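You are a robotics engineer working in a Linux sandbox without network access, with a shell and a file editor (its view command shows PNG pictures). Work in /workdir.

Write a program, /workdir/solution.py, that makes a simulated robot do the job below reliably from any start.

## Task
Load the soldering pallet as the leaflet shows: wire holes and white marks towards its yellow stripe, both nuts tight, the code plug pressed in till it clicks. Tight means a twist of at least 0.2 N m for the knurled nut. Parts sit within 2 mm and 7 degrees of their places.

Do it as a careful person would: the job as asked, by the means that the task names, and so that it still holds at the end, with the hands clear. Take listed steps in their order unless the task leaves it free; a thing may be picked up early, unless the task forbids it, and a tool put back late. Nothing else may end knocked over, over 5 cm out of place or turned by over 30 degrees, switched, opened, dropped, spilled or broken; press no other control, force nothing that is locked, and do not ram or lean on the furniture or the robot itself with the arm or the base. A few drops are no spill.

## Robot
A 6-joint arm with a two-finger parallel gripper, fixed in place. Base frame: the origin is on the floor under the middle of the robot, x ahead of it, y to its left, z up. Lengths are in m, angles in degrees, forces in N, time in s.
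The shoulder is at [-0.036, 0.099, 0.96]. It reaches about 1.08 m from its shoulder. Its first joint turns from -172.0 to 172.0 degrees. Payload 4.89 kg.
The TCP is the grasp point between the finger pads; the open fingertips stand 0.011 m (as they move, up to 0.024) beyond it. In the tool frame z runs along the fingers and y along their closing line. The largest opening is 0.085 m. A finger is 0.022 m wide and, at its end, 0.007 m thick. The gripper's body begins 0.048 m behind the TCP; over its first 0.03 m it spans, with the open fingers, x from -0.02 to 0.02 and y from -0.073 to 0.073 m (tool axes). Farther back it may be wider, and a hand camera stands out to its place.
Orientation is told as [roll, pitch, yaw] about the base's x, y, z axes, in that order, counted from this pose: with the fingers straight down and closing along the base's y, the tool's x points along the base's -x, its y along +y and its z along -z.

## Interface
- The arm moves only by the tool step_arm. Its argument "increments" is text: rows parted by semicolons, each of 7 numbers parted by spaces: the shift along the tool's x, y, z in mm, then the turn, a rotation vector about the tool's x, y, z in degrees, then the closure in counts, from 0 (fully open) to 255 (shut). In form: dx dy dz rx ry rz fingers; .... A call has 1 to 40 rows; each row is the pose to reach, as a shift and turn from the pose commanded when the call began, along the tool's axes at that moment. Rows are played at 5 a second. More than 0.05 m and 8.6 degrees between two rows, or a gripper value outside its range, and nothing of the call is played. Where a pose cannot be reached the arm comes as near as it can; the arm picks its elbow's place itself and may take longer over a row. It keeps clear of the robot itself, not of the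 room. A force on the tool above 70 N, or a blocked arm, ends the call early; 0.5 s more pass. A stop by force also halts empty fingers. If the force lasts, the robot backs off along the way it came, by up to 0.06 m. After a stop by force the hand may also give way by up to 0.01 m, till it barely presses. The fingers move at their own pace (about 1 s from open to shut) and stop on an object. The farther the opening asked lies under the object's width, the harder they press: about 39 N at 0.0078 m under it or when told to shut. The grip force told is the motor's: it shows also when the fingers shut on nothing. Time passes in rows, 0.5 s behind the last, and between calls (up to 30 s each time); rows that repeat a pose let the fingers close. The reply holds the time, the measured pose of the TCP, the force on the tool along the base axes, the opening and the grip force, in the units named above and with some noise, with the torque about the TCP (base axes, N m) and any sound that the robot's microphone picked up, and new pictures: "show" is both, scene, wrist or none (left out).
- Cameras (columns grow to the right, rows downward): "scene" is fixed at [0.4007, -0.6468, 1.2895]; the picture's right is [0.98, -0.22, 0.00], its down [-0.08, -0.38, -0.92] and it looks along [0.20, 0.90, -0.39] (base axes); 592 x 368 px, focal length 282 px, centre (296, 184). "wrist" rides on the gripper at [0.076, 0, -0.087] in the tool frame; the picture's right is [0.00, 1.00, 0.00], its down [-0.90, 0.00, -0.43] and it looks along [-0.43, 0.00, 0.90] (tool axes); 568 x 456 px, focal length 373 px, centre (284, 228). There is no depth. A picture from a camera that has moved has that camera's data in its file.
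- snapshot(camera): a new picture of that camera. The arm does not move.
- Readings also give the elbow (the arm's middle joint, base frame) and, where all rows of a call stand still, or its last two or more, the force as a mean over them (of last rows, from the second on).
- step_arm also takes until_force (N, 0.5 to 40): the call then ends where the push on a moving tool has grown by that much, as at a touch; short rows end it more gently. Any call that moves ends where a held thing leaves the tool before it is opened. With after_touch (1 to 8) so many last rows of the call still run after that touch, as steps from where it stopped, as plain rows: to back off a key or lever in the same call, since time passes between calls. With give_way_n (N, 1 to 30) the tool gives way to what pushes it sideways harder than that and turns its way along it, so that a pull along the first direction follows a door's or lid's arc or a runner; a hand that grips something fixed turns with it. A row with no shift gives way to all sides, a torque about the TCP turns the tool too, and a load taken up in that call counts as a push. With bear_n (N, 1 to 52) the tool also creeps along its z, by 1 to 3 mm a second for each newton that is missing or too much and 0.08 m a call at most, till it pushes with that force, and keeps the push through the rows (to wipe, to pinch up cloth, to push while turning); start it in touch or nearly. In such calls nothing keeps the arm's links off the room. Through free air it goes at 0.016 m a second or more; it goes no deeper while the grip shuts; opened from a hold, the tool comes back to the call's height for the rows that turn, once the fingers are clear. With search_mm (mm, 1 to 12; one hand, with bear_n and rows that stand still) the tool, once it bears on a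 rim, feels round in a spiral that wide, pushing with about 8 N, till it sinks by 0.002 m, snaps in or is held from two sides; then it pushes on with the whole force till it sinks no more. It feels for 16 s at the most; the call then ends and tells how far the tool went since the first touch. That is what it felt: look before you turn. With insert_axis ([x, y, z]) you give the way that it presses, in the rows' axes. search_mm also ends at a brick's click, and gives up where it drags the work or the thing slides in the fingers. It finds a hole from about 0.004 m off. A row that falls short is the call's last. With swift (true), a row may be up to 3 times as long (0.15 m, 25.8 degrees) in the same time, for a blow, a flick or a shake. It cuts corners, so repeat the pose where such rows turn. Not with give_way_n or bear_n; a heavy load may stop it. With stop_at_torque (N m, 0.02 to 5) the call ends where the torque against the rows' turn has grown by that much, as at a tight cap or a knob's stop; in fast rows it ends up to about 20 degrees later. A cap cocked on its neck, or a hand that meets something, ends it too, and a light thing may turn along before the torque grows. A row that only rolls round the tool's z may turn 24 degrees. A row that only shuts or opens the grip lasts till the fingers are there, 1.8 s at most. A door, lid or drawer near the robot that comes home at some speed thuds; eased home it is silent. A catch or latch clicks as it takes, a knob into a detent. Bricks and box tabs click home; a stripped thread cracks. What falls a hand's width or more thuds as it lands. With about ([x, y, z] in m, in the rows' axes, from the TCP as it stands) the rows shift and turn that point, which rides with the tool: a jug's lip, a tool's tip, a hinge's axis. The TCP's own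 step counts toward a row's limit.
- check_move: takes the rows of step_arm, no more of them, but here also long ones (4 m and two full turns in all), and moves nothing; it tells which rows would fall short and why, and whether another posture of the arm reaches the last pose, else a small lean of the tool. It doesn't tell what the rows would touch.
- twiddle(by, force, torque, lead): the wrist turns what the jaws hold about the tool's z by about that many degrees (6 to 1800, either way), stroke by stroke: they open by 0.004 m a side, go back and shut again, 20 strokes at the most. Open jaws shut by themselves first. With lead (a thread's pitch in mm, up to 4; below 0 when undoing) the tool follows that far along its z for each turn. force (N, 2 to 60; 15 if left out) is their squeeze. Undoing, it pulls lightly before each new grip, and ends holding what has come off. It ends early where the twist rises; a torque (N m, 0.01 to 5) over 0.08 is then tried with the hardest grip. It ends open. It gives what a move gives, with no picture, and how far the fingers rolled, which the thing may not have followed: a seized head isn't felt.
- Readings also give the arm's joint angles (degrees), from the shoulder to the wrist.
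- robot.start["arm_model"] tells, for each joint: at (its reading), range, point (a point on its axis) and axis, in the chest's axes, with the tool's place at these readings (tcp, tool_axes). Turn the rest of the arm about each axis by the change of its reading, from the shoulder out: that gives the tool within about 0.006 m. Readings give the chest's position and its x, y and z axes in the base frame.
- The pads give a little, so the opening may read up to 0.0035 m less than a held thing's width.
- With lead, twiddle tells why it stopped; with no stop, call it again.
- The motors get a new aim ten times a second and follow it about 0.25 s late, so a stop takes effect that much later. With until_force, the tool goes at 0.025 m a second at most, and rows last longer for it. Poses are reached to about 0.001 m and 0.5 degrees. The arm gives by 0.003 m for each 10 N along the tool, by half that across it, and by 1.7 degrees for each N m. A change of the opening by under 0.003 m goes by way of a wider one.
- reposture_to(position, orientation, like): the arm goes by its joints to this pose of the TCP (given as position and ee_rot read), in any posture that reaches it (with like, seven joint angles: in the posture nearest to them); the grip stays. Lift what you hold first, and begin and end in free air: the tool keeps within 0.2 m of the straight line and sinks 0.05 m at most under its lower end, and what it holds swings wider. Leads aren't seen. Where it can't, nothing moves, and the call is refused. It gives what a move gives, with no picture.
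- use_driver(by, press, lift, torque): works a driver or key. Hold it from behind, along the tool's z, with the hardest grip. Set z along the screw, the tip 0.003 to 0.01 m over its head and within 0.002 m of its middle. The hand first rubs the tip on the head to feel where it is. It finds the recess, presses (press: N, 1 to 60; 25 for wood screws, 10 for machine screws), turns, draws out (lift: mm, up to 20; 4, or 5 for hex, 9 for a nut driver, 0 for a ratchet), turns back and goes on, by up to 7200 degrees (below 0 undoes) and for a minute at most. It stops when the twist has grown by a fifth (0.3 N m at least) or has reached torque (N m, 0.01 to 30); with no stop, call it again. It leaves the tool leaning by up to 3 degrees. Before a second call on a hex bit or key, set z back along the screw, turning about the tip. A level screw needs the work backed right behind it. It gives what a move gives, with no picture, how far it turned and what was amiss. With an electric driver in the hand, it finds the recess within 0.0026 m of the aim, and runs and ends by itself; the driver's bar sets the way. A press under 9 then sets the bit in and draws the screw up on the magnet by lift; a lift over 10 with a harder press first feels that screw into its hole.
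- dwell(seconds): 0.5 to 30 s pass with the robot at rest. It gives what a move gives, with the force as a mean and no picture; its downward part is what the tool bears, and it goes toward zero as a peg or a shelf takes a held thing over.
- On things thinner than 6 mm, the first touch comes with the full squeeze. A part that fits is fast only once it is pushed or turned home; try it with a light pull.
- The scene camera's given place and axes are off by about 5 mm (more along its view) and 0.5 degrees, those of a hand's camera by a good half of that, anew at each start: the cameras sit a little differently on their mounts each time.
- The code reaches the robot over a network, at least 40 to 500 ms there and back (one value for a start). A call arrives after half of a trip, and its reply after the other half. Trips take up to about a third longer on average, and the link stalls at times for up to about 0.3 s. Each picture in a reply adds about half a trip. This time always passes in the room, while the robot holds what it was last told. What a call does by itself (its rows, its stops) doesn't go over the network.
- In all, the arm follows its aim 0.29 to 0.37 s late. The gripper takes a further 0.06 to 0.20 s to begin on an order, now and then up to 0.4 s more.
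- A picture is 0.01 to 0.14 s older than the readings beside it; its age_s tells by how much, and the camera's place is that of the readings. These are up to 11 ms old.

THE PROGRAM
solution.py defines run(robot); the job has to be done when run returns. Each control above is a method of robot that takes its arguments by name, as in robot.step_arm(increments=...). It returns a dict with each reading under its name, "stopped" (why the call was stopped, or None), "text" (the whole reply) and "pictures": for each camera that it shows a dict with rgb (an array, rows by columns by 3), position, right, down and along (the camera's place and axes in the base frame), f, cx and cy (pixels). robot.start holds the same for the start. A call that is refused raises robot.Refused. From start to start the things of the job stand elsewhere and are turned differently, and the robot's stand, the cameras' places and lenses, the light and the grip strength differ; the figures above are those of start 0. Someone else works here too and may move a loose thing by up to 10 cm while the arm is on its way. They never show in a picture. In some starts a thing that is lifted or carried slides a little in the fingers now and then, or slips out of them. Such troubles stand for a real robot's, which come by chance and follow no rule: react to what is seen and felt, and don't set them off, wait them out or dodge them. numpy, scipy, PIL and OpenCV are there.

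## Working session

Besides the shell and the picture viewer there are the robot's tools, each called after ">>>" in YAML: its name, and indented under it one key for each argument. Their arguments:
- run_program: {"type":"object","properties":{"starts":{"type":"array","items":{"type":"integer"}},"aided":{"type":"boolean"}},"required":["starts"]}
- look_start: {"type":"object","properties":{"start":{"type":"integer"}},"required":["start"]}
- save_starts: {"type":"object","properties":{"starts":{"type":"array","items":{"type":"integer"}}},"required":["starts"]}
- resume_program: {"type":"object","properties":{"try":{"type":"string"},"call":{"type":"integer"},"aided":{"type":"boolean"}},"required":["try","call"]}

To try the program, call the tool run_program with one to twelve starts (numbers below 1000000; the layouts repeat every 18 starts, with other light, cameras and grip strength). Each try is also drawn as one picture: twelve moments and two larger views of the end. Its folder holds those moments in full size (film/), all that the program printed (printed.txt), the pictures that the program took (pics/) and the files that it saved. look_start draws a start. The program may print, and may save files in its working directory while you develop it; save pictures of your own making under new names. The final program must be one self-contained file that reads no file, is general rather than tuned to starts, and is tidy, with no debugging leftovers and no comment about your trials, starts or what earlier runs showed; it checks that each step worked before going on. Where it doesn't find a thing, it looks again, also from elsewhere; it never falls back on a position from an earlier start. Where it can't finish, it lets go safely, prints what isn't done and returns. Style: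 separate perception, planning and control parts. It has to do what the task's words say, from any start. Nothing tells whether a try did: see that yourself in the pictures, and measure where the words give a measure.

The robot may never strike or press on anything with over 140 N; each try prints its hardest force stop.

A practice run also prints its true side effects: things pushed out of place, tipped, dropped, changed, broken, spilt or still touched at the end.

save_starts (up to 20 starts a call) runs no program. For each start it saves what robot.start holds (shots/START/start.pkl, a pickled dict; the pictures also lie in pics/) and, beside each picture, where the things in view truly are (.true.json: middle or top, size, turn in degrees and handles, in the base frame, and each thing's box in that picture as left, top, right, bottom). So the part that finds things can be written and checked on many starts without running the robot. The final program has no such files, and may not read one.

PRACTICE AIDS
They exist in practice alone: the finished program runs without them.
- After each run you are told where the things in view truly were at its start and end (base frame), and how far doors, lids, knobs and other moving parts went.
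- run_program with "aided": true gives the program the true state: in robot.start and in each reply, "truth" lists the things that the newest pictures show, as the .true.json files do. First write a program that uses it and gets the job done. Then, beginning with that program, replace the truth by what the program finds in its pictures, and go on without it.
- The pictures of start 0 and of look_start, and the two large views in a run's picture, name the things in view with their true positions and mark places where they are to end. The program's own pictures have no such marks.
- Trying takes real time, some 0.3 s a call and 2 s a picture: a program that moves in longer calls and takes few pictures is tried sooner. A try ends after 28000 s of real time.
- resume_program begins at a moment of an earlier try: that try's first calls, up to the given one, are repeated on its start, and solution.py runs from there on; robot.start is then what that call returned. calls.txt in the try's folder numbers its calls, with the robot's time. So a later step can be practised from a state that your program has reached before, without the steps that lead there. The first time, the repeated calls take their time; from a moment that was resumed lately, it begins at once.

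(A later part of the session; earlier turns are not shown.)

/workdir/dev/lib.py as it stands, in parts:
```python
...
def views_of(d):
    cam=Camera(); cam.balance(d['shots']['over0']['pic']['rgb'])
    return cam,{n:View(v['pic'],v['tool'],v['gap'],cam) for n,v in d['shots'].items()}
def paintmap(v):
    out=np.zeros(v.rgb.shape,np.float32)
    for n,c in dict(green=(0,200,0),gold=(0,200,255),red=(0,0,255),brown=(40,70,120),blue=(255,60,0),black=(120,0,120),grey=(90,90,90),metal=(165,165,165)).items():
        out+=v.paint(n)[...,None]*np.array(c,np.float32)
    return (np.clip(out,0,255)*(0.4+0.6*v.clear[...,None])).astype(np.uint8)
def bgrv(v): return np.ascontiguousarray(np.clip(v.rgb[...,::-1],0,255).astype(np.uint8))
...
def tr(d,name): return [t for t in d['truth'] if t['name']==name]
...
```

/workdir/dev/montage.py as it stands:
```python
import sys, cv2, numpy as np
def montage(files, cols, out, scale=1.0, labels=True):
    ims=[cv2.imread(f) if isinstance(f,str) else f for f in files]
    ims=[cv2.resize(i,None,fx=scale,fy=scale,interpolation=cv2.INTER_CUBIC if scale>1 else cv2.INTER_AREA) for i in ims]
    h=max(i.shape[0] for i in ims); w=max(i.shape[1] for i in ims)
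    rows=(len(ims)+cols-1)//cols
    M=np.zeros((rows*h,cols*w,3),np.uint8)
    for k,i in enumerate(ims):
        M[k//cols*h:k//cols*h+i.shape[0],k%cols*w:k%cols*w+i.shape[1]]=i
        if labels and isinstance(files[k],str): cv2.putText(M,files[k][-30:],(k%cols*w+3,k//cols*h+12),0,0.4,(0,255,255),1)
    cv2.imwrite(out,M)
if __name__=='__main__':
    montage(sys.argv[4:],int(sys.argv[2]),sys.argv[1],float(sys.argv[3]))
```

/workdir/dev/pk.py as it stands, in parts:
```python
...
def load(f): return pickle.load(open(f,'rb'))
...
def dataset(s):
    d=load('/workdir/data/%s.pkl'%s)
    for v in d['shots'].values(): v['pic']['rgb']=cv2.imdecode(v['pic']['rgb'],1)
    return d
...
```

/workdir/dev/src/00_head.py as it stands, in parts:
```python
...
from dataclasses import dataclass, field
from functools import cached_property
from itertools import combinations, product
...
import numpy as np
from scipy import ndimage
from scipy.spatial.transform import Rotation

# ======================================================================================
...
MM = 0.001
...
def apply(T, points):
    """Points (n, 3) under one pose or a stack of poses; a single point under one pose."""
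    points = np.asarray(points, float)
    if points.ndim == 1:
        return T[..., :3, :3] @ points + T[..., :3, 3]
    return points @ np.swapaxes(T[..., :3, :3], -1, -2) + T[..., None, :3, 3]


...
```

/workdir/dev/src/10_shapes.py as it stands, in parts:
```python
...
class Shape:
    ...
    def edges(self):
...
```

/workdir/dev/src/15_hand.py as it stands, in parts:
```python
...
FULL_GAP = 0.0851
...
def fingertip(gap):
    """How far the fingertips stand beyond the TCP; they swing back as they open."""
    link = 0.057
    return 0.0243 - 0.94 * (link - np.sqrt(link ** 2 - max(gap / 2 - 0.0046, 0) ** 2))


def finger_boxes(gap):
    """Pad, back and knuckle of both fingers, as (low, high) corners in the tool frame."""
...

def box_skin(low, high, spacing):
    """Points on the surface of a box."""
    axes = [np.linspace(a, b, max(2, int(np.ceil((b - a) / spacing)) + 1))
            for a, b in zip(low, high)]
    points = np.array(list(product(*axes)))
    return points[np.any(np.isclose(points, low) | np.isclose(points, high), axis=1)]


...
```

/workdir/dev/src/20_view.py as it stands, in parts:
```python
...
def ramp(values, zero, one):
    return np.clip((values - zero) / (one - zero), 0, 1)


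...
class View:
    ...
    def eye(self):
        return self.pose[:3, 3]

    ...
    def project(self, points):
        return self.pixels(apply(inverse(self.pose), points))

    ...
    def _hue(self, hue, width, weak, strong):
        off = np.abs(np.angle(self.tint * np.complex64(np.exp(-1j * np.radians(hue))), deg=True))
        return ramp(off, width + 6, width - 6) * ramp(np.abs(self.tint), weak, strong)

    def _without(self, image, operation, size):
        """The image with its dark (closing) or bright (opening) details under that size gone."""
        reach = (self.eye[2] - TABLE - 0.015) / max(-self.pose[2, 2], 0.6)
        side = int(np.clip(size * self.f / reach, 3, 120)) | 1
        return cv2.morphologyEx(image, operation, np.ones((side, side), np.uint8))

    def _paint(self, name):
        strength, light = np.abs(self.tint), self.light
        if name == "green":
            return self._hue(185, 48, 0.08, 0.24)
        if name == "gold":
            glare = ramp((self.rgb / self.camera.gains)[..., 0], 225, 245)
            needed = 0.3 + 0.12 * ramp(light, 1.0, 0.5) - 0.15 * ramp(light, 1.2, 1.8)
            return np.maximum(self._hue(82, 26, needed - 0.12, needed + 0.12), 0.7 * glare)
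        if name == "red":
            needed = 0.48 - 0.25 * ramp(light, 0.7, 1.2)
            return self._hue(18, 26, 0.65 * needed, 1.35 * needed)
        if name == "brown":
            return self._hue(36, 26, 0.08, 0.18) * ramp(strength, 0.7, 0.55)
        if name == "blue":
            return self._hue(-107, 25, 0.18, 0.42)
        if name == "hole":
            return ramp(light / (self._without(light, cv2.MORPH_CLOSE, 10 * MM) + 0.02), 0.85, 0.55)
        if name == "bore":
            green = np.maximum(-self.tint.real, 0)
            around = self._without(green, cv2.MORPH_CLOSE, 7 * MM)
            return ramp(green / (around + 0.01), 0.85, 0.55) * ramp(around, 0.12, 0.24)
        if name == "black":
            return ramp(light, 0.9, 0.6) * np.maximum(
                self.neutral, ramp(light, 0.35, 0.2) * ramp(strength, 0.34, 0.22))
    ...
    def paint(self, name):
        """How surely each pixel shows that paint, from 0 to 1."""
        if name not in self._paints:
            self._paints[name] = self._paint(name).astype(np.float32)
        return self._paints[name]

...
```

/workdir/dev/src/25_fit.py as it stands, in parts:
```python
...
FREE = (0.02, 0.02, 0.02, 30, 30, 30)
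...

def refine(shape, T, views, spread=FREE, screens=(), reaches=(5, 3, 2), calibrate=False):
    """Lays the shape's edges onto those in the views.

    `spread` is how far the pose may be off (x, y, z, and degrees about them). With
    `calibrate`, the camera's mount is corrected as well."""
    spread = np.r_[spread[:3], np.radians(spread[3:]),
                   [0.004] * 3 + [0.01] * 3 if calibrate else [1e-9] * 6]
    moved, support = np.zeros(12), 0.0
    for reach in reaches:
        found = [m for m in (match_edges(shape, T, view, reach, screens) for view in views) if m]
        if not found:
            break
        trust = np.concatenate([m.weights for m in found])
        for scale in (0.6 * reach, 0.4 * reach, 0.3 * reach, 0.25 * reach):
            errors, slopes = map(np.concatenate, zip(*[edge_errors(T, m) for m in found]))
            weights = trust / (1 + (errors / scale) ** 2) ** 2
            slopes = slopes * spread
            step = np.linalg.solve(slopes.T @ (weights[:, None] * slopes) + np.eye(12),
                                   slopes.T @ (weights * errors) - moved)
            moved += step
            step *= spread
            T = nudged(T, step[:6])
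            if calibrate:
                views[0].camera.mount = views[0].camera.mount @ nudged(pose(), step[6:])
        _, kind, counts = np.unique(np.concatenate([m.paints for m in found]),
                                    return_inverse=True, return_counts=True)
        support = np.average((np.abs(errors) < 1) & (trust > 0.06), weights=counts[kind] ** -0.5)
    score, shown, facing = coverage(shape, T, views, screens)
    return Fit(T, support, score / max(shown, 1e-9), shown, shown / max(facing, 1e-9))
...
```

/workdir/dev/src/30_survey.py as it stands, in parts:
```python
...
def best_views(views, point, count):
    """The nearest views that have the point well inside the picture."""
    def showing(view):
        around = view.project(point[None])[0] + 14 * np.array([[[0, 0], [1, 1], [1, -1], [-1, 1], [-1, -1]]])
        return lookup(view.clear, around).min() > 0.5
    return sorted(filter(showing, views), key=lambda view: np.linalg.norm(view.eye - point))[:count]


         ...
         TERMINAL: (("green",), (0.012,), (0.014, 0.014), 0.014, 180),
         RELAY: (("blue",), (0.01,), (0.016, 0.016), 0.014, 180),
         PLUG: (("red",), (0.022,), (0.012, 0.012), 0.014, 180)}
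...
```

```bash
cd /workdir; export OMP_NUM_THREADS=1 OPENBLAS_NUM_THREADS=1; cat dev/pk.py dev/t_chart.py; (python dev/t_survey.py 18 19 20 21 22 23 24 25 26 > /tmp/s1.txt 2>&1 &  python dev/t_survey.py 27 28 29 30 31 14 33 34 17 > /tmp/s2.txt 2>&1; wait); cut -d';' -f3- /tmp/s1.txt /tmp/s2.txt
```

```text
import pickle,cv2,numpy as np,sys
sys.path.insert(0,'/workdir/dev')
from montage import montage
def load(f): return pickle.load(open(f,'rb'))
def bgr(f): return np.ascontiguousarray(load(f)['pic']['rgb'][...,::-1])
def dataset(s):
    d=load('/workdir/data/%s.pkl'%s)
    for v in d['shots'].values(): v['pic']['rgb']=cv2.imdecode(v['pic']['rgb'],1)
    return d
def shot(d,n): return np.ascontiguousarray(d['shots'][n]['pic']['rgb'][...,::-1])
def closeup(d,n,s=45):
    im=shot(d,n)[176-s:176+s,284-s:284+s].copy(); return im
from lib import *
import pickle
cal=pickle.load(open('/workdir/data/cal.pkl','rb'))
ims=[]
SH={s.name:s for s in (PALLET,LEAFLET,BAR,BOARD,NUT,TERMINAL,RELAY,PLUG)+FURNISHINGS}
for s in [int(a) for a in sys.argv[1:]]:
    d=dataset(s); cam,V=views_of(d); cam.mount=cal[s][0]; P=cal[s][1][:3,3]
    vs=[V[n] for n in V if n.startswith('surv')]
    chart=Chart(vs,P[:2]+[-.3,-.56],P[:2]+[.25,.4])
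    out=0
    for n,c,h in [('green',(0,200,0),.012),('gold',(0,200,255),.01),('red',(0,0,255),.022),('brown',(40,70,120),.02),('blue',(255,60,0),.01),('grey',(70,70,70),.01),('metal',(185,185,185),.018)]:
        out=out+chart.layer((n,),h)[...,None]*np.array(c,np.float32)
    im=np.ascontiguousarray(np.clip(out,0,255).astype(np.uint8)); im=cv2.resize(im,None,fx=1.6,fy=1.6)
    for n,T in pickle.load(open('/workdir/data/world_%d.pkl'%s,'rb')):
        c=(apply(T,SH[n].corners)[:,:2]-chart.low)/chart.CELL*1.6
        cv2.polylines(im,[cv2.convexHull(c.astype(np.int32))],True,(255,0,255),1)
    cv2.putText(im,str(s),(5,20),0,.6,(255,255,0),2); ims.append(im)
montage(ims,4,'/workdir/view/a.png')
 small board rest err 0 0 q0.85; bar 1.58; board 1.69 1.68 1.31; nut 1.85 1.76; terminal 1.77 1.72 1.72; relay 1.51 1.46 1.46; plug 1.37 7+24s
 bar 1.40; board 1.52 1.52 1.50; nut 1.39 1.23; terminal 1.76 1.63 1.58; relay 1.44 1.37 1.29; plug 1.44 6+23s
 bar 1.71; board 1.67 1.67 1.32; nut 1.84 1.77; terminal 1.92 1.89 1.79; relay 1.89 1.57 1.50; plug 1.62 7+18s
 bar 1.69 1.49(e292 t0)X; board 1.69 1.67 1.66; nut 1.78 1.62; terminal 1.86 1.84 1.55; relay 1.91(e4 t-0) 1.48 1.41 1.36(e561 t150)X; plug 1.52 6+22s
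 bar 1.65; board 1.66 1.65 1.64; nut 1.90 1.82; terminal 1.97(e7 t3) 1.77 1.60; relay 1.48 1.41 MISSING; plug 1.44 5+20s
 bar 1.88 1.16(e64 t0)X; board 1.71 1.68 1.64; nut 1.77 MISSING; terminal 1.81 1.75 1.68; relay 1.53 1.52 1.46; plug 1.33 6+23s
 bar 1.76; board 1.69 1.68 1.62; nut 1.80 1.74; terminal 1.85 1.80 1.78; relay 1.66 1.36 1.34(e474 t120) 1.34X; plug 1.46 5+21s
 bar 1.59(e3 t3); board 1.69 1.67 1.61; nut 1.78 1.73; terminal 1.93 1.78(e5 t1) 1.58; relay 1.48 1.43 1.40; plug 1.48 5+22s
 bar 1.71; board 1.70 1.69 1.62; nut 1.78 1.64; terminal 1.94 1.71 1.57; relay 1.52 1.46 1.37; plug 1.45 6+23s
 small board rest err 1 0 q0.67; bar 1.89 1.09(e269 t12)X; board 1.67 1.52 0.82(e18 t148); nut 1.79 1.74; terminal 1.85 1.78 1.77; relay 1.61 1.54 1.50; plug 1.64 7+24s
 bar 1.86; board 1.69 1.68 1.26; nut 1.85 1.41; terminal 1.93 1.89 1.86; relay 1.53 1.50 1.39(e545 t129) 1.35X; plug 1.59 6+25s
 small board rest err 0 -0 q0.85; bar 1.68; board 1.67 1.66 1.65; nut 1.66 1.60(e1 t8); terminal 1.83 1.64 1.57; relay 1.53 1.44 1.37; plug 1.43 7+22s
 small board rest err 0 -1 q0.70; bar 2.01 0.84(e92 t65)X; board 1.64 MISSING; nut 1.71 1.68 0.80(e51 t2)X; terminal 1.92 1.90 1.75 1.33(e151 t69)X; relay 1.57 1.52 1.51; plug 1.38 6+23s
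 small board rest err 0 0 q0.85; bar 1.71 1.10(e216 t13)X; board 1.59 1.56 1.53; nut 1.78 1.67 0.81(e80 t1)X; terminal 1.87 1.82 1.76; relay 1.38 1.31 1.10(e3 t10); plug 1.19 5+21s
 bar 1.92; board 1.76 1.73 1.69; nut 1.69 1.60; terminal 1.92 1.91 1.63(e5 t1); relay 1.47 1.45 1.37; plug 1.00 5+20s
 bar 1.77; board 1.77 1.70 1.66; nut 1.73 MISSING; terminal 1.85 1.78 1.56; relay 1.73 1.37 1.31; plug 1.54 6+20s
 small board rest err 1 -0 q0.68; bar 2.03; board 1.68 1.60 MISSING; nut 1.61(e1 t9) 1.59; terminal 1.76 1.59 1.58 1.26(e158 t74)X; relay 1.29 1.28 1.27; plug 1.36 6+23s
 small board rest err 0 0 q0.88; bar 1.06(e3 t2); board 1.69 1.69 1.68; nut 1.65 1.64; terminal 1.82 1.81 1.69; relay 1.91 1.79 1.48; plug 1.48 7+20s
```

View /workdir/start0/pics/000_scene.png

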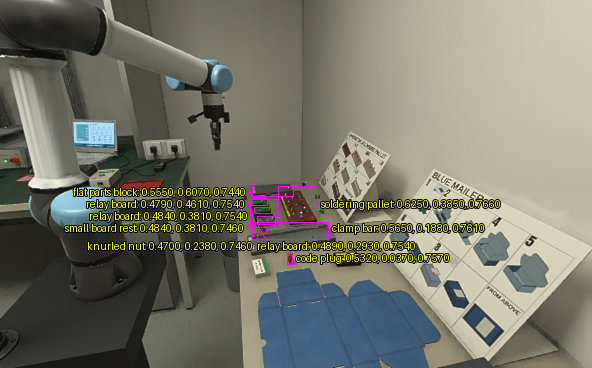

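```bash
cd /workdir; export OMP_NUM_THREADS=1 OPENBLAS_NUM_THREADS=1; cat > dev/t_dbg2.py <<'E'
from lib import *
import pickle
cal=pickle.load(open('/workdir/data/cal.pkl','rb'))
ims=[]
for s,name,sh in ((22,'cube relay',RELAY),(24,'cube relay',RELAY),(28,'cube relay',RELAY),(23,'knurled nut',NUT)):
    d=dataset(s); cam,V=views_of(d); cam.mount=cal[s][0]; P=cal[s][1][:3,3]
    vs=[V[n] for n in V if n.startswith('surv')]
    W=[apply(T,sh.middle) for n,T in pickle.load(open('/workdir/data/world_%d.pkl'%s,'rb')) if n==sh.name]
    for t in tr(d,name):
        if min(np.linalg.norm(w-t['centre']) for w in W)<.01: continue
        print(s,np.array(t['centre'])-P,t['tilt'])
        for v in best_views(vs,np.array(t['centre']),4):
            c=v.project(np.array(t['centre'])).round().astype(int)
            for im in (bgrv(v),paintmap(v)):
                im=cv2.copyMakeBorder(im,30,30,30,30,0)[c[1]:c[1]+60,c[0]:c[0]+60]
                ims.append(cv2.resize(im,None,fx=2.5,fy=2.5,interpolation=cv2.INTER_CUBIC))
        while len(ims)%8: ims.append(np.zeros_like(ims[0]))
montage(ims,8,'/workdir/view/a.png')
E
python dev/t_dbg2.py
```

```text
22 [0.07098426 0.17402891 0.01099999] 0
24 [-0.09202132  0.13906775  0.011     ] 0
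28 [-0.15692131  0.14292092  0.01099999] 0
23 [-0.22507237 -0.23491287  0.00600002] 0
```

View /workdir/view/a.png

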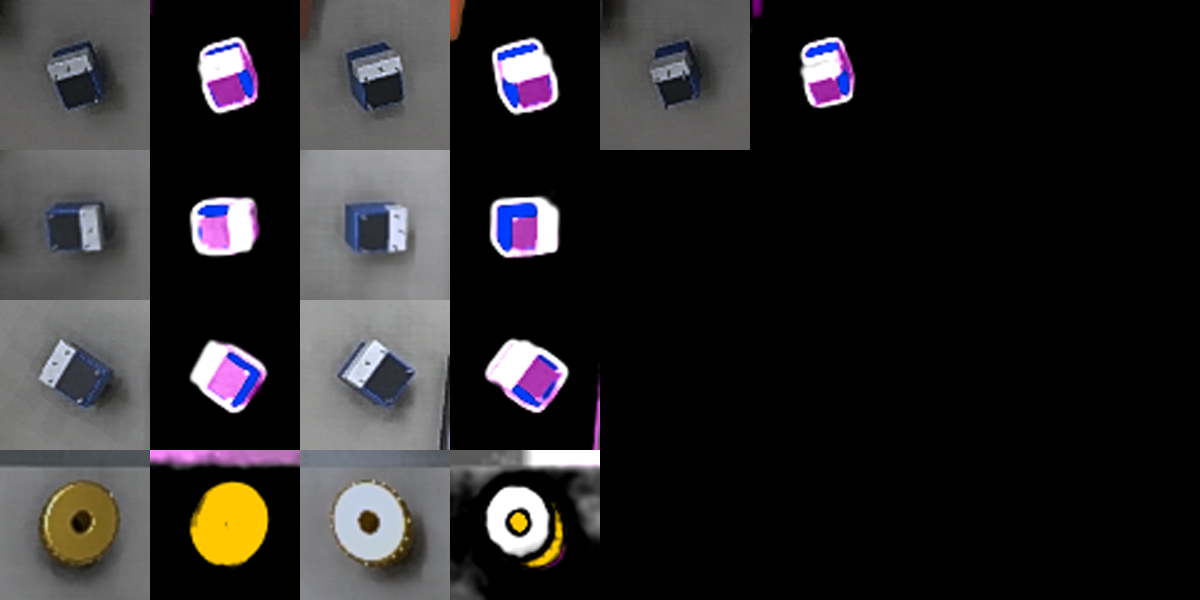

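```bash
cd /workdir; export OMP_NUM_THREADS=1 OPENBLAS_NUM_THREADS=1
python - <<'E'
import re
def sub(f,a,b):
    s=open(f).read(); assert s.count(a)==1,(f,a,s.count(a)); open(f,'w').write(s.replace(a,b))
f='dev/src/20_view.py'
sub(f,'''            glare = ramp((self.rgb / self.camera.gains)[..., 0], 225, 245)
            needed = 0.3 + 0.12 * ramp(light, 1.0, 0.5) - 0.15 * ramp(light, 1.2, 1.8)
            return np.maximum(self._hue(82, 26, needed - 0.12, needed + 0.12), 0.7 * glare)
''','''            needed = 0.3 + 0.12 * ramp(light, 1.0, 0.5) - 0.15 * ramp(light, 1.2, 1.8)
            gold = self._hue(82, 26, needed - 0.12, needed + 0.12)
            glare = ramp((self.rgb / self.camera.gains)[..., 0], 225, 245)
            sheen = self.neutral * ramp(light, 1.15, 1.35) * self._filtered(gold, cv2.MORPH_DILATE, 16 * MM)
            return np.maximum(gold, 0.7 * np.maximum(glare, sheen))
''')
sub(f,'''        if name == "hole":''','''        if name == "near blue":
            return self.neutral * self._filtered(self.paint("blue"), cv2.MORPH_DILATE, 12 * MM)
        if name == "hole":''')
s=open(f).read().replace('_without(','_filtered(').replace('"""The image with its dark (closing) or bright (opening) details under that size gone."""','"""A morphological filter whose window has that size on the table."""'); open(f,'w').write(s)
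sub('dev/src/30_survey.py','RELAY: (("blue",), (0.01,)','RELAY: (("blue", "near blue"), (0.012,)')
sub('dev/src/00_head.py','from functools import cached_property','from functools import cached_property, lru_cache')
f='dev/src/25_fit.py'
sub(f,'''def refine(shape, T, views, spread=FREE, screens=(), reaches=(5, 3, 2), calibrate=False):
    """Lays the shape's edges onto those in the views.

    `spread` is how far the pose may be off (x, y, z, and degrees about them). With
    `calibrate`, the camera's mount is corrected as well."""
    spread = np.r_[spread[:3], np.radians(spread[3:]),
                   [0.004] * 3 + [0.01] * 3 if calibrate else [1e-9] * 6]
''','''def refine(shape, T, views, spread=FREE, screens=(), reaches=(5, 3, 2), axes=np.eye(3), calibrate=False):
    """Lays the shape's edges onto those in the views.

    `spread` is how far the pose may be off: along the three axes, and in degrees about
    them. With `calibrate`, the camera's mount is corrected as well."""
    spread = block_diag(axes * spread[:3], axes * np.radians(spread[3:]),
                        np.diag([0.004] * 3 + [0.01] * 3) * calibrate)
''')
sub(f,'slopes = slopes * spread','slopes = slopes @ spread')
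sub(f,'step *= spread','step = spread @ step')
sub('dev/src/00_head.py','from scipy import ndimage\n','from scipy import ndimage\nfrom scipy.linalg import block_diag\n')
s=open('dev/src/15_hand.py').read()
s=s[:s.index('def box_skin')]+'''def box_spheres(low, high, spacing):
    """A box as spheres (x, y, z, radius): large ones that fill it, and points on its edges."""
    def grid(a, b):
        return np.array(list(product(*[np.linspace(p, q, int(np.ceil((q - p) / spacing - 1e-6)) + 1)
                                       for p, q in zip(a, b)])))
    low, high = np.asarray(low), np.asarray(high)
    radius = (high - low).min() / 2
    inner, outer = grid(low + radius, high - radius), grid(low, high)
    outer = outer[np.sum(np.isclose(outer, low) | np.isclose(outer, high), axis=1) >= 2]
    return np.vstack([np.c_[inner, np.full(len(inner), radius)], np.c_[outer, np.zeros(len(outer))]])


@lru_cache(maxsize=200)
def hand_spheres(gap):
    """The hand as spheres in the tool frame, finest at the fingertips."""
    boxes = finger_boxes(gap) + [([-0.02, -0.037, -0.078], [0.02, 0.037, -0.048])]
    spheres = [box_spheres(low, high, spacing) for (low, high), spacing in
               zip(boxes, (0.0055, 0.0055, 0.009, 0.009, 0.02, 0.02, 0.025))]
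    shut = 1 - gap / FULL_GAP
    link = np.linspace([gap / 2 + 0.0257, fingertip(gap) - 0.0574],
                       [0.062 - 0.0065 * shut ** 2, -0.094 + 0.024 * shut], 5)
    spheres += [[x, side * y, z, 0.007] for (y, z), x, side in product(link, (-0.008, 0.008), (-1, 1))]
    spheres += [[0, 0, z, 0.046] for z in np.arange(-0.105, -0.25, -0.027)]
    spheres += [[0.081, 0, -0.097, 0.024], [0.055, 0, -0.11, 0.016], [-0.04, 0, -0.105, 0.028]]
    return np.vstack(spheres)


'''
open('dev/src/15_hand.py','w').write(s)
E
cat > dev/sub.py <<'E'
def sub(f,a,b):
    f='/workdir/dev/src/'+f if '/' not in f else f
    s=open(f).read(); assert s.count(a)==1,(f,a,s.count(a)); open(f,'w').write(s.replace(a,b))
E
cat > dev/t_dbg3.py <<'E'
from lib import *
import pickle
cal=pickle.load(open('/workdir/data/cal.pkl','rb'))
print(len(hand_spheres(0.02)))
ims=[]
for s in (27,30,34,33):
    d=dataset(s); cam,V=views_of(d); cam.mount=cal[s][0]; P=cal[s][1][:3,3]
    vs=[V[n] for n in V if n.startswith('surv')]
    W=dict(pickle.load(open('/workdir/data/world_%d.pkl'%s,'rb')))
    c0=W['board rest'][:3,3]
    v=min(vs,key=lambda v:np.linalg.norm(v.project(c0)-[284,200])); c=v.project(c0).round().astype(int)
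    for im in (bgrv(v),paintmap(v)):
        im=cv2.copyMakeBorder(im,200,200,200,200,0)[c[1]+200-90:c[1]+200+90,c[0]+200-150:c[0]+200+150]
        ims.append(cv2.resize(im,None,fx=1.5,fy=1.5,interpolation=cv2.INTER_CUBIC))
montage(ims,2,'/workdir/view/a.png')
E
python dev/t_dbg3.py
```

```text
333
```

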